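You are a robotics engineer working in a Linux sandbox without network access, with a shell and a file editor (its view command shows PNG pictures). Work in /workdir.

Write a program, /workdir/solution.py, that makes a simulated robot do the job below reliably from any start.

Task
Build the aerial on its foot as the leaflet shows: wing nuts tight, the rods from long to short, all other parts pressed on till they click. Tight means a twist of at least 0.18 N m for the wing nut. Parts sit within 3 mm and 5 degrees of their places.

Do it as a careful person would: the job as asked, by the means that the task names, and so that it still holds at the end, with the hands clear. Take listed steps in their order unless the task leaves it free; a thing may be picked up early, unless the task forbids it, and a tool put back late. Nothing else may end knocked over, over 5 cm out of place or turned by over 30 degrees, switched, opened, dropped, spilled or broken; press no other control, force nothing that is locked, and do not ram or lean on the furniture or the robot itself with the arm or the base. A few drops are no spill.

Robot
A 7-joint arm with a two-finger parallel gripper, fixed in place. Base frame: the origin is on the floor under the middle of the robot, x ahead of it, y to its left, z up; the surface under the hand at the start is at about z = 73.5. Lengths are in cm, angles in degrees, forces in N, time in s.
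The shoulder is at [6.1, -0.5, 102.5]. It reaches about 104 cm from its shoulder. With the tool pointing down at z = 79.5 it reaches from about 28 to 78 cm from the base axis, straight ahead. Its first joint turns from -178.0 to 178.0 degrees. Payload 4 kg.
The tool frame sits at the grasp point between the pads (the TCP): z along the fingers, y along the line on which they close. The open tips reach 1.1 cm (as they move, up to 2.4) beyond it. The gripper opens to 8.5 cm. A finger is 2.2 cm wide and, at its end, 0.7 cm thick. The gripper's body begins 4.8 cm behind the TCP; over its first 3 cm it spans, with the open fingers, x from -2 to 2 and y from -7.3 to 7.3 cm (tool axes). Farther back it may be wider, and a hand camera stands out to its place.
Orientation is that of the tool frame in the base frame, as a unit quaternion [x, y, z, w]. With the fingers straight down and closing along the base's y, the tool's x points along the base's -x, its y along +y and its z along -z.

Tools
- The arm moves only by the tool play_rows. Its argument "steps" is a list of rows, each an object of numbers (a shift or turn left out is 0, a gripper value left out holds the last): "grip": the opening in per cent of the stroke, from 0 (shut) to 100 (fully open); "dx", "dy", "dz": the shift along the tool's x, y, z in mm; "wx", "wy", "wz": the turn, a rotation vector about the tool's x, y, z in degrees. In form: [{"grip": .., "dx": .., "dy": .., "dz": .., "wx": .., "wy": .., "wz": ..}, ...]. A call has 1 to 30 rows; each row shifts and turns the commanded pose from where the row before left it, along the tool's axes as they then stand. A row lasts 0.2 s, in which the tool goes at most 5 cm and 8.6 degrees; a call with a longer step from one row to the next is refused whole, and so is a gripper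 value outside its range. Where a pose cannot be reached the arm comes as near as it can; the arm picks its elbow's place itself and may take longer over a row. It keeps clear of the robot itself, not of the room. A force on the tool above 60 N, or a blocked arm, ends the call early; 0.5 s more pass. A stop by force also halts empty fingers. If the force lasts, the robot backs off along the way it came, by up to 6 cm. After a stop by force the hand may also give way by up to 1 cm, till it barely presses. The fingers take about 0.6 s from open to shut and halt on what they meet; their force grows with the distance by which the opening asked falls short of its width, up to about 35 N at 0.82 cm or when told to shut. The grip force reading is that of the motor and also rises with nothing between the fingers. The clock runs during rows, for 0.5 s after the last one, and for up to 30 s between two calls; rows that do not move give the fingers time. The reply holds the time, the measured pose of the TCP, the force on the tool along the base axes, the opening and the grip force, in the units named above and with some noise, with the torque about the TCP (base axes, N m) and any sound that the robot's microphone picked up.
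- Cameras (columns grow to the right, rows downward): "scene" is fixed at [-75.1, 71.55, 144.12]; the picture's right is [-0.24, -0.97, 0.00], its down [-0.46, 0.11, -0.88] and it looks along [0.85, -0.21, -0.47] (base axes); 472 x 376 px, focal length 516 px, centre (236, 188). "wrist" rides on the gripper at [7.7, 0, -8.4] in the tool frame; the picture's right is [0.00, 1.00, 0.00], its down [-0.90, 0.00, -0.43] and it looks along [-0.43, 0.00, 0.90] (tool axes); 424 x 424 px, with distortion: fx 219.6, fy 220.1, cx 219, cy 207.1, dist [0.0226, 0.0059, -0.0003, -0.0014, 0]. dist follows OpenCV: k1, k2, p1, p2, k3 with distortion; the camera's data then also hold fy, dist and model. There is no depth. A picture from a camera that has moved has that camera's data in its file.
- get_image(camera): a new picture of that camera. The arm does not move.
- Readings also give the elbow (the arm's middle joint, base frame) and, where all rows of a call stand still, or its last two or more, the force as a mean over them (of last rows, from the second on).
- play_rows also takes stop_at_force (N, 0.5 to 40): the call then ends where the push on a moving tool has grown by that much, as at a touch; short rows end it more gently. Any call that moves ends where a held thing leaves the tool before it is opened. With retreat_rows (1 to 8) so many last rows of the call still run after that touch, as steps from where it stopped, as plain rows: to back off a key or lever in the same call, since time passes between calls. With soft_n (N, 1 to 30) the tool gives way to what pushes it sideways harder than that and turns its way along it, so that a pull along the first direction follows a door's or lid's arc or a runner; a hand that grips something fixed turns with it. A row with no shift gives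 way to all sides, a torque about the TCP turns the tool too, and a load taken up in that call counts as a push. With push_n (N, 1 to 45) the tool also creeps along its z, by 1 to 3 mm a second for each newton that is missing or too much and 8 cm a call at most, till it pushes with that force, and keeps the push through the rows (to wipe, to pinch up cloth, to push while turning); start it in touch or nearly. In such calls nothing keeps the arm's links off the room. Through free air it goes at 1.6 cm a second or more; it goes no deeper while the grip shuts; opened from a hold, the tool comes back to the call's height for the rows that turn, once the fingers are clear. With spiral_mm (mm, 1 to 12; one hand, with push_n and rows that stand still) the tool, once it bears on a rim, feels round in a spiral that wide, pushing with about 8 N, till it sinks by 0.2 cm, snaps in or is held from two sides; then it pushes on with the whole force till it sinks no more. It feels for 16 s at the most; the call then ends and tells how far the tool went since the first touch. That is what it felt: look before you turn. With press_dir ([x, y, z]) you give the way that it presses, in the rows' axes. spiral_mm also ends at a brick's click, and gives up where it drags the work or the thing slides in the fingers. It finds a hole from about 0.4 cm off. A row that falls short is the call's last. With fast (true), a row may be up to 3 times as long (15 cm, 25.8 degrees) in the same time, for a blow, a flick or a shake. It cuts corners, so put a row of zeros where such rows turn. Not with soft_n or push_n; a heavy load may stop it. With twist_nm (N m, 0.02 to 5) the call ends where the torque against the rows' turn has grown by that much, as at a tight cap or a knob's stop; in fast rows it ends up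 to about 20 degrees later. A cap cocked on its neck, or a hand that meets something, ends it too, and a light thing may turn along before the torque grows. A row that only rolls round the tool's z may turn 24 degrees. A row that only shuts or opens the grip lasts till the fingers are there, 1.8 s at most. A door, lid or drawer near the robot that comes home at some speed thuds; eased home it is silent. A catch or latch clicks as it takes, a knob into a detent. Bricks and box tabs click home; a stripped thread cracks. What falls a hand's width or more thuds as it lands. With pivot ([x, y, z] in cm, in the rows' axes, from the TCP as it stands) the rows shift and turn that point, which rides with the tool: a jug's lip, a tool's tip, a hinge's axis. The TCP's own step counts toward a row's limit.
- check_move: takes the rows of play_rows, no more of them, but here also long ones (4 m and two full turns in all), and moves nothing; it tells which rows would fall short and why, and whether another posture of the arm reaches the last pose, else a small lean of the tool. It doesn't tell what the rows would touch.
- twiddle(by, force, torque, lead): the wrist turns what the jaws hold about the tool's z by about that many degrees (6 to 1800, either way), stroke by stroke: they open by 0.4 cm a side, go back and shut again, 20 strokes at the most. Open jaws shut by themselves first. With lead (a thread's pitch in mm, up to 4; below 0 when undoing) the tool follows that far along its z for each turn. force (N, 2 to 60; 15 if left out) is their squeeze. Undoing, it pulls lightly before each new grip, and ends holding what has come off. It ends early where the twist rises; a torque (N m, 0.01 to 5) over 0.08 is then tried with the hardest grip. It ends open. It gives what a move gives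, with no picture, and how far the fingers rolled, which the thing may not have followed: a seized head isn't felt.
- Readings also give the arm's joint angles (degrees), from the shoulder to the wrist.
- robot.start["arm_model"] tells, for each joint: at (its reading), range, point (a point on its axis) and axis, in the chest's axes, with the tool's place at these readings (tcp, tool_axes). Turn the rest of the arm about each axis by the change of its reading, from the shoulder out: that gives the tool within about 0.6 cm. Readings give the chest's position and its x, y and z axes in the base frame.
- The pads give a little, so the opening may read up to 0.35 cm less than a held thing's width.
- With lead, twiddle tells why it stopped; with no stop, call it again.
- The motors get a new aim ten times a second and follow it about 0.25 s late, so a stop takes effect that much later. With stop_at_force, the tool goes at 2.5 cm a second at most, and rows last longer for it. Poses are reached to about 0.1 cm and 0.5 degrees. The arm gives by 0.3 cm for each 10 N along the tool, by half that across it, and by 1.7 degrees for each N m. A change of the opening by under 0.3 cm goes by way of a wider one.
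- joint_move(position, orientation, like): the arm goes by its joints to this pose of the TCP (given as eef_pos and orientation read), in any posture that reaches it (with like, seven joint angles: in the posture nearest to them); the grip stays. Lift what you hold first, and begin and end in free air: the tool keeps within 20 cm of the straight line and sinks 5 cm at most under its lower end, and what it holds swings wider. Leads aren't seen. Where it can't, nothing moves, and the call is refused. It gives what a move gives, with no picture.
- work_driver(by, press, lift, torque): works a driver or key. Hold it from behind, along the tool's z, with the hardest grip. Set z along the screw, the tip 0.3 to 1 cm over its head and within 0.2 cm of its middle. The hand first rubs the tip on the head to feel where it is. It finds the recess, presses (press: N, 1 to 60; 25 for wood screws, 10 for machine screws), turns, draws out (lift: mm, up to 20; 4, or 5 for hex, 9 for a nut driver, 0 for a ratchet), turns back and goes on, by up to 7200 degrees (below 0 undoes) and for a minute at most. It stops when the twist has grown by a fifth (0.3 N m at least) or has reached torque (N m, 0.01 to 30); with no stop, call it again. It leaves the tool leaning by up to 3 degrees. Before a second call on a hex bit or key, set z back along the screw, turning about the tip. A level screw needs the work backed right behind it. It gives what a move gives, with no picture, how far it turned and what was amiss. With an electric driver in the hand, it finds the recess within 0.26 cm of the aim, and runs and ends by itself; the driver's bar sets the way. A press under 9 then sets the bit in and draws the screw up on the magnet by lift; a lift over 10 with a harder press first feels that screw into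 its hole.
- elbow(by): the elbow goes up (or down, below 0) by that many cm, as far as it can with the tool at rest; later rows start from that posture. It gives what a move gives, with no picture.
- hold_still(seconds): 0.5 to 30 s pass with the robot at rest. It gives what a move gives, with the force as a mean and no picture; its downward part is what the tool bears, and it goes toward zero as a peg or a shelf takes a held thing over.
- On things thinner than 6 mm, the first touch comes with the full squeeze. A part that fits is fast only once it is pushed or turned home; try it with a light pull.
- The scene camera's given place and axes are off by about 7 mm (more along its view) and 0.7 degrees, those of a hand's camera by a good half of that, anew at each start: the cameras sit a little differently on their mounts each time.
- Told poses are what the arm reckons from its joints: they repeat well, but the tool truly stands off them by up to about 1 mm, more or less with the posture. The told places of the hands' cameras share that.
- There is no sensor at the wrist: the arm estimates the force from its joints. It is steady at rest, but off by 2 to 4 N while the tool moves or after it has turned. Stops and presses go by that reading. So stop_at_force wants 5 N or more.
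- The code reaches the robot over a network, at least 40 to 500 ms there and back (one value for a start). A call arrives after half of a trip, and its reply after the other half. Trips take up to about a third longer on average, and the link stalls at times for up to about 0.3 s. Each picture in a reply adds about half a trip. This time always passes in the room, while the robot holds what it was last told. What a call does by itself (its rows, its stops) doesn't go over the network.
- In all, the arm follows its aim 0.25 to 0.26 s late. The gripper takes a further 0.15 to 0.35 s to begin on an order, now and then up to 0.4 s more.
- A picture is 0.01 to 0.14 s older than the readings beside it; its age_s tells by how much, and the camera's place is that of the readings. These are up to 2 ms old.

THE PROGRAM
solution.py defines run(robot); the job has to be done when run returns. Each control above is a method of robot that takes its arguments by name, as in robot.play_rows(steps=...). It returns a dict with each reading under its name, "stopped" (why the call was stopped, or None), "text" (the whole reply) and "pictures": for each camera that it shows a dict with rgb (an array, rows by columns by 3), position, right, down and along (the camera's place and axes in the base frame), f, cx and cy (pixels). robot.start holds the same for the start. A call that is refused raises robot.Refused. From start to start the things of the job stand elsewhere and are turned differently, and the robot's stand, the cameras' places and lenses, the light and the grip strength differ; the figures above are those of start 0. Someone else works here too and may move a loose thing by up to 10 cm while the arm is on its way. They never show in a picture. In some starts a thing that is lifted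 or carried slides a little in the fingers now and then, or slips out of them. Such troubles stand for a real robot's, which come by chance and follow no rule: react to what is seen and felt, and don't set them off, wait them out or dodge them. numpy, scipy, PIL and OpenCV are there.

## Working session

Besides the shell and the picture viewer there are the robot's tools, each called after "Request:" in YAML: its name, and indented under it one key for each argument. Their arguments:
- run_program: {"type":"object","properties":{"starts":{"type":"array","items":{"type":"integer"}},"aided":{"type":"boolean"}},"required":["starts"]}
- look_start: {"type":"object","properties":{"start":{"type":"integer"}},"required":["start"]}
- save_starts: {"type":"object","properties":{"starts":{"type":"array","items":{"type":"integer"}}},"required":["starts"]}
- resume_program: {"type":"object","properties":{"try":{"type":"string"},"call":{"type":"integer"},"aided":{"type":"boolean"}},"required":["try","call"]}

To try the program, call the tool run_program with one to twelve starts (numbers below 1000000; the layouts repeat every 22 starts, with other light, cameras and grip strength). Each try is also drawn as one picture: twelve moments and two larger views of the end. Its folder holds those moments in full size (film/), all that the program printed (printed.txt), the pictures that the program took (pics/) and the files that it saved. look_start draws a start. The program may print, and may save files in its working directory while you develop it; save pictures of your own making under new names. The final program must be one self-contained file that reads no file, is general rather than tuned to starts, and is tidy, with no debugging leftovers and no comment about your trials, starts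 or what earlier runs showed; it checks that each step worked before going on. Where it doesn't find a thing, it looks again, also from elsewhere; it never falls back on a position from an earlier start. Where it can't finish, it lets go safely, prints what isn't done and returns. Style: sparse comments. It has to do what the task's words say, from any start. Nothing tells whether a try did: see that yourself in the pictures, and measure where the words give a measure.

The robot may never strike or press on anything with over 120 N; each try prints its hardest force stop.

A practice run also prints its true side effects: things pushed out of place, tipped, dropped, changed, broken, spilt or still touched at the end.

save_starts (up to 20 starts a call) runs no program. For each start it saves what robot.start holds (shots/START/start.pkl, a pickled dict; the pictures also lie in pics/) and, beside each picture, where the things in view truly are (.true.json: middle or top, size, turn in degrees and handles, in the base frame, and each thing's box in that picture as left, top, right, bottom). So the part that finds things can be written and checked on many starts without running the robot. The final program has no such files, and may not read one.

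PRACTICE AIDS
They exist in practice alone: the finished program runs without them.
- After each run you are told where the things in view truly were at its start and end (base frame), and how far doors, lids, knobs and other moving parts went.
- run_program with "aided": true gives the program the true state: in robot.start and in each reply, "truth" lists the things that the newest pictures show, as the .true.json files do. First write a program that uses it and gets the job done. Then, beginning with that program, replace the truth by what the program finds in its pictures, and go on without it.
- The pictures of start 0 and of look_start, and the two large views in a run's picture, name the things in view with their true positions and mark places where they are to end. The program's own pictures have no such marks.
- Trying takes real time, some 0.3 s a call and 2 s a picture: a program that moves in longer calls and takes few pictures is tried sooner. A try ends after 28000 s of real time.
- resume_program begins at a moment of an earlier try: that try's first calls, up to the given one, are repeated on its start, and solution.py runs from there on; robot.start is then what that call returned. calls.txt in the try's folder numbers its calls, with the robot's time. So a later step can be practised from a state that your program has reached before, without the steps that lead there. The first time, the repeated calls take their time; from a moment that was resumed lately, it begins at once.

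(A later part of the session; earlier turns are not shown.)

Request:
run_program:
  starts: [0,5,15,17,10,12]
  aided: true

```text
start 0: the program ran to its end; ended at 1315 s after 670 calls; force stops 0; side effects: none; picture: runs/038_start0/film.png
truly, at the start (base frame, cm): aerial foot middle [45.2, 37.1, 80.0], turned -45.0 degrees; boom saddle middle [33.8, 44.8, 75.3], turned -45.0 degrees; aerial boom middle [35.3, 27.2, 75.3], turned -45.0 degrees; clamp plate middle [50.8, 50.8, 75.0], turned -146.0 degrees; wing nut middle [39.2, 61.3, 75.5], turned 92.0 degrees; wing nut middle [61.5, 30.9, 75.5], turned -167.0 degrees; reflector rod middle [24.2, 63.9, 75.7], turned -32.0 degrees; dipole loop middle [12.9, 71.4, 74.7], turned 122.0 degrees; balun block middle [39.4, 53.9, 75.6], turned 143.0 degrees; dipole cover middle [32.3, 57.4, 75.3], turned 169.0 degrees; long director rod middle [61.7, 5.6, 75.7], turned -60.0 degrees; long director rod middle [66.1, 20.7, 75.7], turned -45.0 degrees; medium director rod middle [63.2, 25.8, 75.7], turned 138.0 degrees; medium director rod middle [75.3, 20.9, 75.7], turned 141.0 degrees; short director rod middle [75.5, 7.2, 75.7], turned 142.0 degrees; short director rod middle [84.4, 3.9, 74.6], turned 126.0 degrees
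truly, at the end (base frame, cm): aerial foot middle [45.1, 37.1, 80.0], turned -45.0 degrees; boom saddle middle [45.2, 37.1, 81.9], turned -45.0 degrees; aerial boom middle [44.4, 37.8, 82.7], turned -44.0 degrees; clamp plate middle [45.1, 37.1, 83.9], turned 134.0 degrees; wing nut middle [46.9, 38.9, 85.3], turned 122.0 degrees; wing nut middle [43.4, 35.3, 85.3], turned -129.0 degrees; reflector rod middle [30.9, 51.0, 83.8], turned -44.0 degrees; dipole loop middle [35.0, 47.0, 83.9], turned 136.0 degrees; dipole cover middle [35.0, 47.0, 86.0], turned 135.0 degrees; long director rod middle [24.5, 57.0, 75.6], turned -150.0 degrees; long director rod middle [25.2, 63.3, 75.5], turned 148.0 degrees; medium director rod middle [39.7, 51.8, 81.1], turned -44.0 degrees; medium director rod middle [75.3, 20.9, 75.7], turned 141.0 degrees; short director rod middle [75.5, 7.2, 75.7], turned 142.0 degrees; short director rod middle [49.4, 14.2, 75.7], turned -145.0 degrees; beige work board middle [42.7, 34.6, 74.0], turned -45.0 degrees
CRASH

start 5: the program ran to its end; ended at 1407 s after 687 calls; force stops 0; side effects: ae director0 on the floor; picture: runs/038_start5/film.png
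truly, at the start (base frame, cm): aerial foot middle [50.0, 33.0, 80.0], turned -45.0 degrees; boom saddle middle [38.7, 40.8, 75.3], turned -45.0 degrees; aerial boom middle [40.0, 23.2, 75.3], turned -45.0 degrees; clamp plate middle [69.4, 31.4, 75.0], turned 30.0 degrees; wing nut middle [32.8, 20.1, 75.5], turned 79.0 degrees; wing nut middle [78.3, 20.5, 75.5], turned -131.0 degrees; reflector rod middle [22.0, 61.0, 75.7], turned -45.0 degrees; dipole loop middle [26.6, 56.4, 75.8], turned -45.0 degrees; balun block middle [34.3, 46.6, 75.6], turned 110.0 degrees; dipole cover middle [38.2, 52.4, 75.3], turned -10.0 degrees; long director rod middle [74.2, 4.6, 75.7], turned -45.0 degrees; long director rod middle [90.0, 5.6, 74.6], turned 153.0 degrees; medium director rod middle [64.0, 14.8, 75.7], turned -45.0 degrees; medium director rod middle [75.9, 11.4, 75.7], turned -45.0 degrees; short director rod middle [81.0, 6.3, 75.7], turned -45.0 degrees; short director rod middle [69.1, 9.7, 75.7], turned -45.0 degrees
truly, at the end (base frame, cm): aerial foot middle [50.0, 33.0, 80.0], turned -46.0 degrees; boom saddle middle [50.1, 33.1, 81.9], turned -46.0 degrees; aerial boom middle [49.3, 33.9, 82.7], turned -45.0 degrees; clamp plate middle [50.0, 33.0, 83.9], turned 134.0 degrees; wing nut middle [48.2, 31.3, 85.3], turned -169.0 degrees; wing nut middle [51.8, 34.8, 85.3], turned 144.0 degrees; reflector rod middle [35.9, 47.2, 83.8], turned -45.0 degrees; dipole loop middle [40.0, 43.1, 83.9], turned -45.0 degrees; dipole cover middle [40.0, 43.1, 86.0], turned -46.0 degrees; long director rod middle [90.0, 5.6, 74.6], turned 153.0 degrees; medium director rod middle [57.2, 8.5, 75.7], turned -45.0 degrees; medium director rod middle [64.0, -2.0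, 75.7], turned -30.0 degrees; short director rod middle [21.5, 52.8, 75.5], turned -76.0 degrees; short director rod middle [69.1, 9.7, 75.7], turned -43.0 degrees; beige work board middle [47.5, 30.6, 74.0], turned -45.0 degrees; aerial leaflet middle [77.2, 48.1, 86.8], turned -50.0 degrees
CRASH

start 15: the program ran to its end; ended at 1422 s after 780 calls; force stops 0; side effects: none; picture: runs/038_start15/film.png
truly, at the start (base frame, cm): aerial foot middle [53.5, 29.5, 80.0], turned -45.0 degrees; boom saddle middle [42.2, 37.3, 75.3], turned -45.0 degrees; aerial boom middle [43.5, 19.7, 75.3], turned -45.0 degrees; clamp plate middle [61.3, 18.2, 75.0], turned -45.0 degrees; wing nut middle [52.7, 44.9, 75.5], turned 42.0 degrees; wing nut middle [74.2, 21.8, 75.5], turned -62.0 degrees; reflector rod middle [27.3, 63.3, 75.7], turned 146.0 degrees; dipole loop middle [30.9, 56.9, 75.8], turned 131.0 degrees; balun block middle [56.8, 41.6, 75.6], turned -136.0 degrees; dipole cover middle [41.3, 49.4, 75.3], turned -140.0 degrees; long director rod middle [74.0, -7.1, 75.7], turned 15.0 degrees; long director rod middle [82.9, 19.6, 75.7], turned 138.0 degrees; medium director rod middle [67.5, 11.3, 75.7], turned -45.0 degrees; medium director rod middle [86.6, -6.5, 74.6], turned 57.0 degrees; short director rod middle [92.2, 2.7, 74.6], turned 84.0 degrees; short director rod middle [72.6, 6.2, 75.7], turned -45.0 degrees
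truly, at the end (base frame, cm): aerial foot middle [53.5, 29.5, 80.0], turned -46.0 degrees; boom saddle middle [53.6, 29.6, 81.9], turned -46.0 degrees; aerial boom middle [52.8, 30.4, 82.7], turned -46.0 degrees; clamp plate middle [53.4, 29.5, 83.9], turned -47.0 degrees; wing nut middle [55.3, 31.3, 85.3], turned 122.0 degrees; wing nut middle [51.7, 27.8, 85.3], turned 15.0 degrees; reflector rod middle [39.8, 44.0, 83.8], turned 134.0 degrees; dipole loop middle [43.8, 39.8, 83.9], turned 134.0 degrees; dipole cover middle [43.8, 39.8, 86.0], turned 133.0 degrees; long director rod middle [46.4, 47.6, 75.7], turned -133.0 degrees; long director rod middle [61.2, -7.0, 75.5], turned -85.0 degrees; medium director rod middle [22.0, 54.0, 75.5], turned 118.0 degrees; medium director rod middle [46.7, 42.4, 84.9], turned -36.0 degrees; short director rod middle [92.2, 2.7, 74.6], turned 84.0 degrees; short director rod middle [72.6, 6.2, 75.7], turned -45.0 degrees; beige work board middle [51.0, 27.0, 74.0], turned -45.0 degrees
CRASH

start 17: the program ran to its end; ended at 1832 s after 702 calls; force stops 0; side effects: none; picture: runs/038_start17/film.png
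truly, at the start (base frame, cm): aerial foot middle [48.7, 3.0, 80.0], turned -90.0 degrees; boom saddle middle [46.2, 16.5, 75.3], turned -90.0 degrees; aerial boom middle [34.7, 3.1, 75.3], turned -90.0 degrees; clamp plate middle [56.0, -10.7, 75.0], turned -6.0 degrees; wing nut middle [61.0, -11.4, 75.5], turned 124.0 degrees; wing nut middle [37.2, -30.0, 75.5], turned -51.0 degrees; reflector rod middle [53.8, 45.8, 75.7], turned -65.0 degrees; dipole loop middle [52.0, 35.8, 75.8], turned -94.0 degrees; balun block middle [30.8, 14.7, 75.6], turned -76.0 degrees; dipole cover middle [60.6, 28.0, 75.3], turned 4.0 degrees; long director rod middle [45.7, -34.2, 75.7], turned -90.0 degrees; long director rod middle [51.7, -23.4, 75.7], turned -90.0 degrees; medium director rod middle [45.7, -19.8, 75.7], turned -90.0 degrees; medium director rod middle [51.7, -30.6, 75.7], turned -90.0 degrees; short director rod middle [51.7, -37.8, 75.7], turned -90.0 degrees; short director rod middle [52.4, -46.6, 74.6], turned 53.0 degrees
truly, at the end (base frame, cm): aerial foot middle [48.7, 3.0, 80.0], turned -90.0 degrees; boom saddle middle [48.8, 2.9, 81.9], turned -90.0 degrees; aerial boom middle [48.8, 4.0, 82.7], turned -90.0 degrees; clamp plate middle [48.8, 2.9, 83.9], turned -90.0 degrees; wing nut middle [46.2, 3.0, 85.3], turned -62.0 degrees; wing nut middle [39.5, -32.2, 76.0], turned -50.0 degrees; reflector rod middle [33.8, 37.5, 75.7], turned -60.0 degrees; dipole loop middle [55.2, 35.0, 75.8], turned -120.0 degrees; balun block middle [30.8, 14.7, 75.6], turned -76.0 degrees; dipole cover middle [49.8, 30.0, 75.3], turned 30.0 degrees; long director rod middle [39.9, -33.4, 75.7], turned -53.0 degrees; long director rod middle [36.0, 32.7, 75.7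], turned 102.0 degrees; medium director rod middle [52.4, -24.2, 75.7], turned -45.0 degrees; medium director rod middle [36.6, -24.3, 75.7], turned -105.0 degrees; short director rod middle [36.5, -16.9, 75.7], turned -90.0 degrees; short director rod middle [57.8, -29.3, 75.7], turned 75.0 degrees
Not mounted: wing nut, dipole, reflector, balun, cover, long rod, long rod, medium rod, medium rod, short rod, short rod.
Wing nuts tight: 0 of 2. Clicks missing: 0.

start 10: the program ran to its end; ended at 3893 s after 2298 calls; force stops 0; side effects: ae director3 on the floor; picture: runs/038_start10/film.png
truly, at the start (base frame, cm): aerial foot middle [46.4, 36.6, 80.0], turned -45.0 degrees; boom saddle middle [35.1, 44.3, 75.3], turned -45.0 degrees; aerial boom middle [36.5, 26.7, 75.3], turned -45.0 degrees; clamp plate middle [54.2, 25.3, 75.0], turned -45.0 degrees; wing nut middle [48.2, 51.2, 75.5], turned 66.0 degrees; wing nut middle [38.8, 14.1, 75.5], turned 12.0 degrees; reflector rod middle [12.6, 70.9, 74.6], turned 162.0 degrees; dipole loop middle [27.1, 69.9, 75.8], turned -42.0 degrees; balun block middle [45.9, 56.9, 75.6], turned -33.0 degrees; dipole cover middle [40.3, 58.8, 75.3], turned 53.0 degrees; long director rod middle [72.8, -1.3, 74.6], turned 40.0 degrees; long director rod middle [67.2, 20.0, 75.7], turned -45.0 degrees; medium director rod middle [60.5, 18.3, 75.7], turned -45.0 degrees; medium director rod middle [72.3, 14.9, 75.7], turned -45.0 degrees; short director rod middle [84.6, 7.8, 74.6], turned -1.0 degrees; short director rod middle [65.5, 13.2, 75.7], turned -45.0 degrees
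truly, at the end (base frame, cm): aerial foot middle [47.0, 37.0, 80.0], turned -46.0 degrees; boom saddle middle [47.0, 37.1, 81.9], turned -46.0 degrees; aerial boom middle [46.2, 37.9, 82.7], turned -46.0 degrees; clamp plate middle [46.9, 37.0, 83.9], turned 133.0 degrees; wing nut middle [48.8, 38.8, 85.3], turned 140.0 degrees; wing nut middle [45.2, 35.3, 85.3], turned -153.0 degrees; reflector rod middle [33.0, 51.4, 83.8], turned 135.0 degrees; dipole loop middle [37.1, 47.3, 83.9], turned -45.0 degrees; dipole cover middle [37.1, 47.3, 86.0], turned -46.0 degrees; long director rod middle [51.3, 50.8, 75.5], turned 26.0 degrees; long director rod middle [34.1, 63.4, 75.7], turned 29.0 degrees; medium director rod middle [60.6, 1.6, 75.7], turned -45.0 degrees; short director rod middle [84.6, 7.8, 74.6], turned -1.0 degrees; short director rod middle [54.1, 41.3, 75.7], turned -154.0 degrees; beige work board middle [44.1, 34.2, 74.0], turned -45.0 degrees; aerial leaflet middle [71.6, 53.3, 86.8], turned -40.0 degrees
CRASH

start 12: the program ran to its end; ended at 1573 s after 776 calls; force stops 0; side effects: ae director5 on the floor; picture: runs/038_start12/film.png
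truly, at the start (base frame, cm): aerial foot middle [53.5, 22.4, 80.0], turned -45.0 degrees; boom saddle middle [42.2, 30.2, 75.3], turned -45.0 degrees; aerial boom middle [43.6, 12.6, 75.3], turned -45.0 degrees; clamp plate middle [61.3, 11.1, 75.0], turned -45.0 degrees; wing nut middle [40.7, 6.0, 75.5], turned -63.0 degrees; wing nut middle [84.6, -11.6, 74.4], turned 12.0 degrees; reflector rod middle [23.9, 52.6, 75.7], turned -42.0 degrees; dipole loop middle [25.7, 43.0, 75.8], turned -51.0 degrees; balun block middle [16.2, 52.1, 74.5], turned 81.0 degrees; dipole cover middle [49.5, 44.0, 75.3], turned 160.0 degrees; long director rod middle [77.7, -6.0, 75.7], turned -45.0 degrees; long director rod middle [74.3, 5.9, 75.7], turned -45.0 degrees; medium director rod middle [67.5, 4.2, 75.7], turned -45.0 degrees; medium director rod middle [82.2, 14.1, 75.7], turned -137.0 degrees; short director rod middle [92.1, 1.3, 75.7], turned 24.0 degrees; short director rod middle [72.6, -0.9, 75.7], turned -45.0 degrees
truly, at the end (base frame, cm): aerial foot middle [53.5, 22.4, 80.0], turned -46.0 degrees; boom saddle middle [53.5, 22.4, 81.9], turned -46.0 degrees; aerial boom middle [52.7, 23.1, 82.7], turned -46.0 degrees; clamp plate middle [53.4, 22.4, 83.9], turned -46.0 degrees; wing nut middle [51.7, 20.7, 85.3], turned 26.0 degrees; wing nut middle [55.3, 24.1, 85.3], turned 137.0 degrees; reflector rod middle [39.5, 36.6, 83.8], turned -46.0 degrees; dipole loop middle [43.5, 32.5, 83.9], turned -46.0 degrees; dipole cover middle [43.5, 32.5, 86.0], turned 134.0 degrees; long director rod middle [71.5, 2.1, 75.7], turned -105.0 degrees; long director rod middle [67.4, -8.9, 75.7], turned -60.0 degrees; medium director rod middle [62.1, -7.3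, 75.7], turned -45.0 degrees; medium director rod middle [79.2, 16.6, 75.7], turned -137.0 degrees; short director rod middle [38.6, 35.8, 85.9], turned -46.0 degrees; beige work board middle [51.0, 20.0, 74.0], turned -45.0 degrees; aerial leaflet middle [76.9, 39.8, 86.8], turned -43.0 degrees
CRASH
```

```bash
cd /workdir && wc -l src/*.py && cat mk.sh && ls runs | tail -20
```

```text
   290 src/a_geo.py
   306 src/b_see.py
   220 src/c_arm.py
   470 src/d_parts.py
   269 src/e_plan.py
   567 src/f_job.py
    62 src/z_dev.py
  2184 total
#!/bin/sh
# ./mk.sh dev [extra.py] | ./mk.sh final
cd /workdir
if [ "$1" = final ]; then cat src/[a-y]_*.py | grep -v '#DEV' > solution.py; else cat src/[a-z]_*.py $2 > solution.py; fi
python3 -m py_compile solution.py && wc -l solution.py
036_start74
036_start75
036_start76
036_start81
036_start83
036_start85
037_start0
037_start15
037_start17
037_start19
037_start21
037_start3
037_start5
037_start9
038_start0
038_start10
038_start12
038_start15
038_start17
038_start5
```

```bash
cd /workdir && cat src/f_job.py
```

```text
# ---------------------------------------------------------------- job

SETBACKS = Trouble, ValueError, cv2.error  # the last two: a picture that makes no sense
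NEAREST_VIEW = 38
OVER_BOARD = [(s * u, s * .45, 1) for s in SIDES for u in (-.9, -.3, .3, .9)]
ROUND_PLACE = (-11, -4, 0), (0, -12, 0), (11, -4, 0), (0, 5, 0)
IN_HAND = np.array([.3, .1, .01, .05, .05, 1])
SLIPPED = np.array([1, .1, .5, .05, 15, 1])
SEATED = np.array([.3, .3, .02, .03, .03, 2])
BEHIND_FINGERS = box((-20, -5, -3), (-1, 5, 3))
MISSES = [0 * Z, 0 * Z, *-.07 * circle(4), *-.13 * circle(8)]
PARENTS = {saddle: None, boom: saddle, plate: None, nut: None, balun: dipole, cover: dipole}
THREAD, PITCH, SLOT, PAST_WINGS = .6, .1, 1.5, 3.6
# Grip forces that mean a tight nut when reached so many times; each newton is 0.022 to 0.03 N m.
TIGHT = (15, 1), (12, 3), (9.5, 10)


def handiness(T):
    """Rates a tool pose on the foot: the camera belongs on the far side, or else wound back from there."""
    return T[:3, 0] @ (-1, 1, 0)


class Job:
    def __init__(self, robot):
        self.arm, self.bench = Arm(robot), Bench()
        self.plan = Planner(self.arm, self.bench)
        self.grasp, self.lost, self.tight = None, None, []
        self.unheard = self.searches = 0

    def build(self):
        self.persist(self.get_bearings)
        self.persist(self.survey)
        for _ in range(3 * len(LEAFLET)):
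            self.persist(self.next_step)
            if not self.bench.todo and not self.popped:
                return self.persist(self.withdraw)
        raise Trouble('parts keep coming off')

    def next_step(self):
        if self.popped:
            return self.press_back()
        nuts = [p for p in self.bench.mounted if p.kind is nut]
        slack = [p for p in nuts if p not in self.tight]
        if len(nuts) == 2 and slack:
            return self.tighten(slack[-1])
        kind, place = self.bench.todo[0]
        if kind is boom:
            self.make_room()
        for _ in range(6):
            self.take(self.find(kind), True)
            self.searches = 0
            if self.grasp.for_mounting:
                return self.mount(place)
            self.lay_down()
        raise Trouble(f'the {kind.name} does not come to lie upright')

    def persist(self, step):
        for tries_left in reversed(range(20)):
            try:
                self.recover()
                return step()
            except SETBACKS as why:
                (log('CRASH'), DEV.out.write(traceback.format_exc())) if not isinstance(why, Trouble) else 0 #DEV
                print(f'Trouble: {why}.')
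                log('TROUBLE', why) #DEV
                if not tries_left:
                    raise

    def give_up(self):
        try:
            self.persist(self.rise)
        except SETBACKS:
            print('The hand could not be freed.')

    def report(self):
        print(f"Not mounted: {', '.join(kind.name for kind, _ in self.bench.todo) or 'nothing'}.")
        print(f'Wing nuts tight: {len(self.tight)} of 2. Clicks missing: {self.popped + self.unheard}.')

    # ---- moving

    @property
    def load(self):
        return joined([hand_boxes(self.arm.width), *[p.boxes for p in self.bench.carried]])

    def rise(self):
        here = self.arm.aim
        above = self.plan.above(here, self.load)
        if above[2, 3] > here[2, 3] + 1:
            self.arm.go(backed(here, min(STAND_OFF, above[2, 3] - here[2, 3])), above)

    def travel(self, T):
        self.rise()
        for V, joints in self.plan.route(T, self.load):
            self.arm.jump(V, joints)

    def view(self, eye, yaw=180, pitch=-15):
        """A shot from this camera position, with yaw counted from the direction away from the robot."""
        T = pointing_down(eye, bearing(eye - self.arm.shoulder) + yaw, pitch) @ pose(-self.arm.eye[:3, 3])
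        self.travel(self.arm.pulled_in(T))
        return self.arm.shot()

    def tour(self, eyes):
        for eye in eyes:
            try:
                yield self.view(eye)
            except Trouble as why:
                print(f'One view is left out: {why}.')

    # ---- looking round

    def find_foot(self):
        arm, bench = self.arm, self.bench
        heading = bearing((arm.pose if bench.foot is None else bench.foot)[:3, 3] - arm.shoulder)
        under_shoulder = np.r_[arm.shoulder[:2], bench.level]
        eyes = [apply(pose(under_shoulder, (heading + aside) * Z), (50, 0, 44)) for aside in (0, -35, 35, -70, 70)]
        if not any(bench.spot_foot(shot) for shot in self.tour(eyes)):
            raise Trouble("the aerial's foot is not in sight")

    def get_bearings(self):
        """Finds the foot, calibrates the camera on it, feels for its height and maps the board."""
        arm, bench, camera = self.arm, self.bench, self.arm.camera
        arm.grip(FULL_OPEN)
        self.find_foot()
        heading, shots = bearing(bench.foot[:3, 3] - arm.shoulder), []
        overview = self.view(apply(bench.foot, (0, -2, 51)), bearing(-bench.foot[:3, 1]) - heading)
        camera.white = np.median(sample(overview.rgb, overview.project(apply(bench.foot, 9 * circle(40)))[None])[0], 0)
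        for yaw, aside in ((215, 7), (280, -6), (145, -7), (80, 6)):
            eye = apply(pose(bench.foot[:3, 3], (heading + yaw) * Z), (-7, aside, 26))
            shots.append(self.view(eye, yaw, 0))
        bench.foot = calibrated_foot(camera, bench.foot, shots)

        touch = pointing_down(apply(bench.foot, (5.2, 0, DISC_HEIGHT + tip(0))), bearing(-bench.foot[:3, 0]))
        self.travel(self.plan.above(touch, hand_boxes(0)))
        arm.grip(0)
        arm.go(raised(touch, 8))
        if not bench.track_foot(arm.shot()):
            raise Trouble('the foot has been moved')
        arm.feel(-7.2 * Z, .4)
        if not .4 < arm.feel(-1.8 * Z) < 1.6:
            raise Trouble('the foot is not felt where it is seen')
        log('touch', arm.pose[2, 3] - touch[2, 3], arm.reading['contact_force'], camera.seat) #DEV
        bench.level += arm.pose[2, 3] - touch[2, 3]
        bench.foot[2, 3] = bench.level
        self.rise()
        bench.foot = calibrated_foot(camera, bench.foot, shots)
        bench.map_board(overview)
        log('bearings', Part(None, bench.foot), camera.seat, camera.white, 2 * norm(bench.board[:3, :2], axis=0)) #DEV

    def views(self, spots, nearest_first=False):
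        """Shots from over these spots, or as near to them as the arm allows, a little different each time."""
        arm, bench = self.arm, self.bench
        spots = spots + np.sin(2 * bench.surveys) * bench.foot[:3, :3] @ (4, 2, 0)
        bench.surveys += 1
        arm.grip(FULL_OPEN)
        out = (spots - arm.shoulder) * (1, 1, 0)
        eyes = spots + np.maximum(NEAREST_VIEW - norm(out, axis=1), 0)[:, None] * unit(out)
        eyes[:, 2] = bench.level + 30
        return self.tour(sorted(eyes, key=lambda eye: nearest_first * norm(eye - arm.pose[:3, 3])))

    def survey(self):
        self.bench.search(list(self.views(apply(self.bench.board, OVER_BOARD))), least=DOUBTFUL)
        log('survey', *self.bench.loose) #DEV

    def look_round(self, point):
        """Searches round a point, from four sides, for missing parts in any pose."""
        if self.bench.missing:
            shots = list(self.views(apply(moved_to(self.bench.foot, point), ROUND_PLACE)))
            self.bench.search(shots, least=DOUBTFUL, thorough=True)

    def look_everywhere(self, kind):
        bench, shots = self.bench, []
        bench.loose = [p for p in bench.loose if bench.wanted([p.kind]) >= 0]
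        for shot in self.views(apply(bench.board, OVER_BOARD), True):
            bench.search([shot], shots)
            shots.append(shot)
            if bench.on_record(kind):
                return
        bench.search(shots, least=DOUBTFUL, thorough=True)

    def find(self, kind):
        """The loose part of a kind to take next, a fallen one first. If looking fails, other parts are moved."""
        bench = self.bench
        if not bench.on_record(kind) and self.searches > 1 and bench.loose:
            self.take(bench.hider(kind), False)
            self.lay_down()
        if not bench.on_record(kind):
            self.searches += 1
            self.look_everywhere(kind)
        if not bench.on_record(kind) and self.lost and self.lost.kind is kind:
            self.look_round(self.lost.middle)
        if not bench.on_record(kind):
            raise Trouble(f'no {kind.name} is in sight')
        return min(bench.on_record(kind), key=lambda p: (p.flat, norm(p.middle - self.arm.shoulder)))

    def glance(self, point):
        """A shot that also brings the record of the parts round a point up to date."""
        shot = self.arm.shot(self.bench.carried)
        self.bench.review(shot, point)
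        self.bench.search([shot])
        return shot

    # ---- taking and laying down

    def choose_grasp(self, part, for_mounting):
        return for_mounting and self.plan.direct(part, part) or self.plan.for_moving(part)

    def approach(self, part, for_mounting):
        """Brings the open fingers just short of a part, measuring it on the way; returns the grasp."""
        arm, bench, plan = self.arm, self.bench, self.plan
        kind, grasp = part.kind, self.choose_grasp(part, for_mounting)
        over = pointing_down(part.middle, bearing(arm.shoulder - part.middle), -20)
        shots = []
        for V in plan.lookouts(part.pose @ grasp.hold if grasp else over)[:1 if grasp and grasp.for_mounting else 2]:
            self.travel(V)
            shots.insert(0, self.glance(part.middle))
        for _ in range(5):
            before = part.pose
            if not bench.confirm(part, shots[:3]) or part.kind is not kind:
                bench.search(shots)
                raise Trouble(f'the {kind.name} is not where it was seen')
            if not grasp or not near(before, part.pose, .4, 4):
                grasp = self.choose_grasp(part, for_mounting)
            if not grasp:
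                return None
            T = part.pose @ grasp.hold
            short, above = backed(T, STAND_OFF), plan.above(T, grasp.hand(0))
            if near(arm.pose, short, 1, 7):
                return grasp
            self.rise()
            if not near(arm.pose, above, 12, 25):
                self.travel(above)
            arm.grip(grasp.opening)
            arm.go(above, short)
            shots.insert(0, arm.shot())
        raise Trouble(f'the {kind.name} looks different each time')

    def take(self, part, for_mounting):
        """Lifts a part, or else the neighbour that hems it in."""
        arm, bench = self.arm, self.bench
        grasp = self.approach(part, for_mounting)
        if not grasp:
            hemmed, part = part, self.plan.obstacle(part)
            grasp = part and self.approach(part, False)
            if not grasp:
                bench.doubt(hemmed)
                raise Trouble(f'the fingers cannot get at the {hemmed.kind.name}')
        T = part.pose @ grasp.hold
        log('take', part, 'mount' if grasp.for_mounting else 'move', grasp.width, grasp.opening, angle(T[:3, 2], -Z), arm.joints) #DEV
        if abs(arm.width - grasp.opening) > .2:
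            arm.grip(grasp.opening)
        arm.go(backed(T, 4.4))
        if arm.feel(4.4 * T[:3, 2], .4) > .2:
            self.rise()
            self.look_round(part.middle)
            self.note_miss(part, T)
            raise Trouble(f'the fingers met something beside the {part.kind.name}')
        off = (inv(arm.pose) @ T)[:3, 3] * (1, 0, 1)
        if not grasp.holds(arm.grip(0)):
            log('width', arm.width) #DEV
            arm.grip(grasp.opening)
            self.note_miss(part, T)
            raise Trouble(f'the fingers missed the {part.kind.name}')
        bench.loose.remove(part)
        bench.carried, self.grasp = [Part(part.kind, pose(off) @ inv(grasp.hold))], grasp
        way, grasp.way_out = [T @ step for step in grasp.way_out], STRAIGHT_OUT
        arm.go(*way, self.plan.above(way[-1], self.load))

    def note_miss(self, part, T):
        self.plan.avoid(T)
        if part.score < LIKELY:
            self.bench.doubt(part)

    def lay_down(self):
        arm, bench, grasp = self.arm, self.bench, self.grasp
        kind = bench.carried[0].kind
        for _ in range(3):
            part = Part(kind, self.plan.free_place(kind, grasp))
            T = part.pose @ grasp.hold
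            self.travel(self.plan.above(T, self.load))
            room = gap(part.boxes, bench.clutter(), 2.)
            self.glance(part.middle)
            if gap(part.boxes, bench.clutter(), 2.) >= room:
                break
        arm.feel((raised(T, LIFT) - arm.aim)[:3, 3], .5)
        steep = abs(T[2, 1])  # with one finger under the part, go lower and open less
        arm.feel(-(LIFT + .35 * steep) * Z, .3)
        self.let_go(.9 - .55 * steep)
        part = self.plan.landed(part)
        part.put_aside = True
        bench.loose.append(part)
        if kind is boom and part.pose[2, 2] < .7:
            self.roll_over(part)
        self.rise()
        log('laid', part) #DEV

    def roll_over(self, part):
        """Rolls the boom off its side by drawing the shut fingertips across its top."""
        arm, across = self.arm, unit(self.arm.aim[:3, 1] * (1, 1, 0))
        things = joined([self.bench.fixtures(), self.bench.clutter(part)])
        way = max((across, -across), key=lambda way: gap(pose(2 * way) @ part.boxes, things))
        T = frame(part.middle + .2 * way + (.6 + tip(0)) * Z, across, -Z)
        arm.go(backed(arm.aim, LIFT), raised(T, 1.5))
        arm.grip(0)
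        arm.go(T, step=.2)
        arm.go(pose(2.8 * way - .5 * Z) @ T, step=.2)
        part.pose = pose(1.5 * way) @ part.pose @ turn_about(boom.shape.middle, swing(Z, part.pose[2, :3]))

    def let_go(self, by=.9):
        self.arm.grip(self.arm.width + by)
        self.bench.carried = []

    def recover(self):
        """Gets back to an empty hand at a safe height, and looks where a lost part has landed."""
        arm, bench = self.arm, self.bench
        if bench.carried and arm.grip(0) < .2:
            self.lost = Part(bench.carried.pop().kind, arm.pose)
            self.rise()
            self.look_round(self.lost.middle)
        self.rise()
        if bench.carried:
            self.lay_down()

    def make_room(self):
        for _ in LEAFLET:
            part = next(filter(self.plan.overhung, self.bench.loose), None)
            if not part:
                return
            self.take(part, False)
            self.lay_down()

    # ---- mounting

    def measure_held(self, shots):
        part, views = self.bench.carried[0], [s.in_tool_frame() for s in shots]
        kind, shape = part.kind, part.kind.shape
        if kind in RODS:
            part.pose = centred(any_rod.shape, part.pose, views[:1], IN_HAND).pose
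            part.kind = rod_by_length(self.bench.rods_left, part.pose, views, IN_HAND, [[BEHIND_FINGERS]])
            if part.kind is not kind:
                raise Trouble(f'the rod in the hand is not the {kind.name}')
        slipped = Fit(shape, part.pose, views[:1], SLIPPED, reaches=(12, 8, 5, 3, 2, 2))
        fit, newest = Fit(shape, part.pose, views, IN_HAND), Fit(shape, part.pose, views[:1], IN_HAND)
        fit = newest if newest.score > fit.score + .07 else fit
        log('held', fit.score, slipped.score, delta(fit.pose @ self.grasp.hold), delta(slipped.pose @ self.grasp.hold)) #DEV
        fit = slipped if slipped.score > fit.score + .15 else fit
        moved = fit.pose @ self.grasp.hold
        if fit.score < .3 or angle(moved[:3, 2], Z) > 4 or not -.15 < moved[2, 3] < .6:
            raise Trouble(f'the {kind.name} has slid in the fingers')
        part.pose = fit.pose

    def measure_seat(self, kind, seat, shots):
        """Where a part is to end, going by the thing that it is put onto, or the cover over that."""
        bench = self.bench
        marks = [p for p in bench.mounted if p.kind is PARENTS.get(kind, boom) or p.kind is kind is cover]
        parent = marks[-1] if marks else None
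        shape, base = (parent.kind.shape, parent.pose) if parent else (FOOT, np.eye(4))
        blockers = [bench.foot @ p.boxes for p in bench.mounted if p is not parent]
        fit = Fit(shape, slid(shape, bench.foot @ base, shots[-1], .4, blockers)[1], shots, SEATED, blockers)
        log('seat', fit.overall, delta(inv(bench.foot @ seat) @ fit.pose @ inv(base) @ seat)) #DEV
        if fit.overall < .33:
            raise Trouble(f'the seat of the {kind.name} is not seen')
        return fit.pose @ inv(base) @ seat

    def hover(self, T):
        """Goes above a tool pose given in the foot's frame, following the foot if it has been moved."""
        bench = self.bench
        for _ in range(3):
            self.travel(self.plan.above(bench.foot @ T, self.load))
            shot = self.arm.shot(bench.carried)
            if bench.track_foot(shot):
                return shot
            self.find_foot()
        raise Trouble('the foot does not stay put')

    def mount(self, place):
        arm, bench = self.arm, self.bench
        part = bench.carried[0]
        kind = part.kind
        seats = [pose(place, yaw * Z) for yaw in {boom: (0,), nut: (90, 270)}.get(kind, (0, 180))]
        seat = max(seats, key=lambda S: handiness(S @ self.grasp.hold))
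        shots = [self.hover(seat @ self.grasp.hold)]
        gap_above = kind.stroke + .5
        T = bench.foot @ seat @ inv(part.pose)
        arm.go(raised(T, gap_above + 1.5))
        arm.feel(-1.5 * Z, .3)
        for miss in MISSES:
            shots = [arm.shot(bench.carried), shots[-1]]
            self.measure_held(shots)
            T = self.measure_seat(kind, seat, shots) @ inv(part.pose)
            arm.go(raised(T, gap_above - .1) @ pose(miss))
            if self.push_home(kind, T[2, 3]):
                break
            arm.go(raised(arm.aim, T[2, 3] + gap_above - arm.aim[2, 3]), step=.5)
        else:
            raise Trouble(f'the {kind.name} does not go on')
        if kind is nut:
            bench.carried = []
            self.run_down(np.r_[(T @ part.pose)[:2, 3], T[2, 3]])
        else:
            self.let_go()
            self.rise()
            if not bench.sits(Part(kind, seat), [arm.shot()]):
                raise Trouble(f'the {kind.name} is not in its place')
        bench.mounted.append(Part(kind, seat))
        log('MOUNTED', Part(kind, bench.foot @ seat)) #DEV

    def push_home(self, kind, height):
        """Lowers the held part till the tool is at this height; tells whether it went home."""
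        arm = self.arm
        height += THREAD * (kind is nut)
        if arm.pose[2, 3] > height + 2 and (arm.feel(-.9 * Z) > .1 or arm.sink(height + .3, .3) > .1):
            log('rim', arm.pose[2, 3] - height, arm.reading['contact_force']) #DEV
            return False
        if kind is cover:
            blocked = arm.sink(height + .45) > .15
            log('half', arm.pose[2, 3] - height, arm.reading['contact_force']) #DEV
            if self.popped:
                raise Trouble('a part has come loose under the cover')
            if blocked:
                return False
        snaps = arm.snaps
        arm.sink(height - .3)
        log('down', arm.pose[2, 3] - height, arm.reading['contact_force'], arm.snaps - snaps) #DEV
        if not kind.clicks:
            return abs(arm.pose[2, 3] - height) < .22
        for force in (6, 8.5):
            if arm.snaps == snaps and arm.pose[2, 3] < height + .35:
                arm.call('play_rows', steps=[{}] * 8, push_n=force)
                log('push', arm.pose[2, 3] - height, arm.reading['contact_force'], arm.snaps - snaps) #DEV
        return arm.snaps > snaps

    # ---- mounted parts

    def reach_for(self, part, opening, clearance=2.5):
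        """Brings the fingers over a mounted part; returns the grasp and the tool's pose for it."""
        grasp = max(mounting_grasps(part.kind), key=lambda g: handiness(part.pose @ g.hold))
        shot = self.hover(part.pose @ grasp.hold)
        T = self.measure_seat(part.kind, part.pose, [shot]) @ grasp.hold
        self.arm.grip(opening)
        self.arm.go(raised(T, clearance))
        return grasp, T

    def withdraw(self):
        """Takes the hand well clear of the aerial and returns shots of it from two sides."""
        self.arm.grip(FULL_OPEN)
        return [self.view(apply(self.bench.foot, (u, 2, 34))) for u in (9, -9)]

    @property
    def popped(self):
        """How many parts have come loose again, going by the sounds."""
        held = self.arm.snaps - self.arm.pops + self.unheard
        return max(sum(p.kind.clicks for p in self.bench.mounted) - held, 0)

    def press_back(self):
        """Strikes off what has fallen, then presses on one part after another till the loose one clicks."""
        bench, last = self.bench, self.bench.mounted[-1]
        shots = self.withdraw()
        if not bench.track_foot(shots[0]):
            self.find_foot()
        bench.mounted = [p for p in bench.mounted if not p.kind.clicks or bench.sits(p, shots)]
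        lid = next((p for p in bench.mounted if p.kind is cover), None)
        for part in sorted(bench.mounted, key=lambda p: norm(p.middle - last.middle)):
            if self.popped and part.kind.clicks and not (lid and part.kind is balun):
                self.press(part)
        if self.popped and lid:
            self.take_off(lid)
        else:
            self.unheard += self.popped

    def press(self, part):
        arm, kind = self.arm, part.kind
        width = kind.grips[0][2]
        top = kind.shape.corners[:, 2].max() + tip(width - 1.2) - kind.tips - tip(width)
        T = self.reach_for(part, width - 1.2, top + 1.5)[1]
        arm.sink(T[2, 3] + top - .3)
        log('pressed', kind.name, arm.pose[2, 3] - T[2, 3] - top, arm.reading['contact_force'], self.popped) #DEV
        self.rise()

    def take_off(self, part):
        arm, bench = self.arm, self.bench
        grasp, T = self.reach_for(part, part.kind.grips[0][2] + 1.6)
        if arm.sink(T[2, 3], .3) > .3 or abs(arm.grip(0) - grasp.width) > .35:
            self.let_go()
            raise Trouble(f'the fingers missed the {part.kind.name}')
        bench.mounted.remove(part)
        bench.carried, self.grasp = [Part(part.kind, inv(grasp.hold))], grasp
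        arm.go(raised(T, LIFT), step=.1)
        self.lay_down()

    # ---- wing nuts

    def wind_back(self, place, opening):
        """Opens and takes the wrist back by a half turn if it is near its stop."""
        if self.arm.wound < -45:
            self.arm.grip(PAST_WINGS)
            self.arm.roll(-180, place)
            self.arm.grip(opening)

    def run_down(self, stud):
        """Starts a nut by its wing tips, then spins it nearly home with its wings loose between the pads."""
        arm, turned = self.arm, self.arm.wound
        free = 360 * THREAD / PITCH - 80

        def place():
            return stud + (THREAD - PITCH * turned / 360) * Z

        arm.grip(2.5)
        arm.roll(turned, place())
        arm.grip(PAST_WINGS)
        arm.roll(-90 if arm.wound < 30 else 90, place())
        arm.grip(SLOT)
        while turned < free - 30:
            self.wind_back(place(), SLOT)
            by = min(arm.wound + 90, free - turned)
            turned += by
            if arm.roll(by, place(), twist_nm=.7) or arm.squeeze > 5:
                log('snug', turned, arm.width, arm.reading['stopped']) #DEV
                break
        arm.grip(PAST_WINGS)

    def seize_hub(self, stud):
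        """Turns the fingers till they close on a nut's hub, beside its wings."""
        for _ in range(7):
            if 1 < self.arm.grip(0) < 1.7:
                return True
            self.arm.grip(PAST_WINGS)
            self.arm.roll(30, stud)
            self.wind_back(stud, PAST_WINGS)
        return False

    def tighten(self, part):
        """Turns a nut a little at a time. Its wings pry at the pads, so the grip force shows the torque."""
        arm, bench = self.arm, self.bench
        grasp, T = self.reach_for(part, PAST_WINGS)
        stud, forces = T[:3, 3], np.zeros(1)
        if arm.sink(stud[2], .3) > .3:
            raise Trouble('the fingers met something beside the wing nut')
        if self.seize_hub(stud):
            arm.grip(SLOT)
            for _ in range(130):
                self.wind_back(stud, SLOT)
                arm.roll(np.interp(forces[-1], (2, 3, 8), (20, 10, 8)), stud, step=7)
                forces = np.r_[forces, arm.squeeze * (SLOT < arm.width < 2.6)]
                if any((forces > least).sum() >= times for least, times in TIGHT):
                    log('TIGHT', len(forces), forces[-14:], arm.width) #DEV
                    self.tight.append(part)
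                    arm.grip(PAST_WINGS)
                    return
        log('slack', forces[-14:], arm.width) #DEV
        bench.mounted.remove(part)
        if 1 < arm.grip(0) < 1.7:
            self.grasp = Grasp(grasp.hold @ turn(90 * Z), nut.grips[1][2])
            bench.carried = [Part(nut, inv(self.grasp.hold))]
        else:
            arm.grip(PAST_WINGS)
        raise Trouble('the wing nut has not taken its thread')


def run(robot):
    job = Job(robot)
    try:
        job.build()
    except SETBACKS:
        job.give_up()
    job.report()
```

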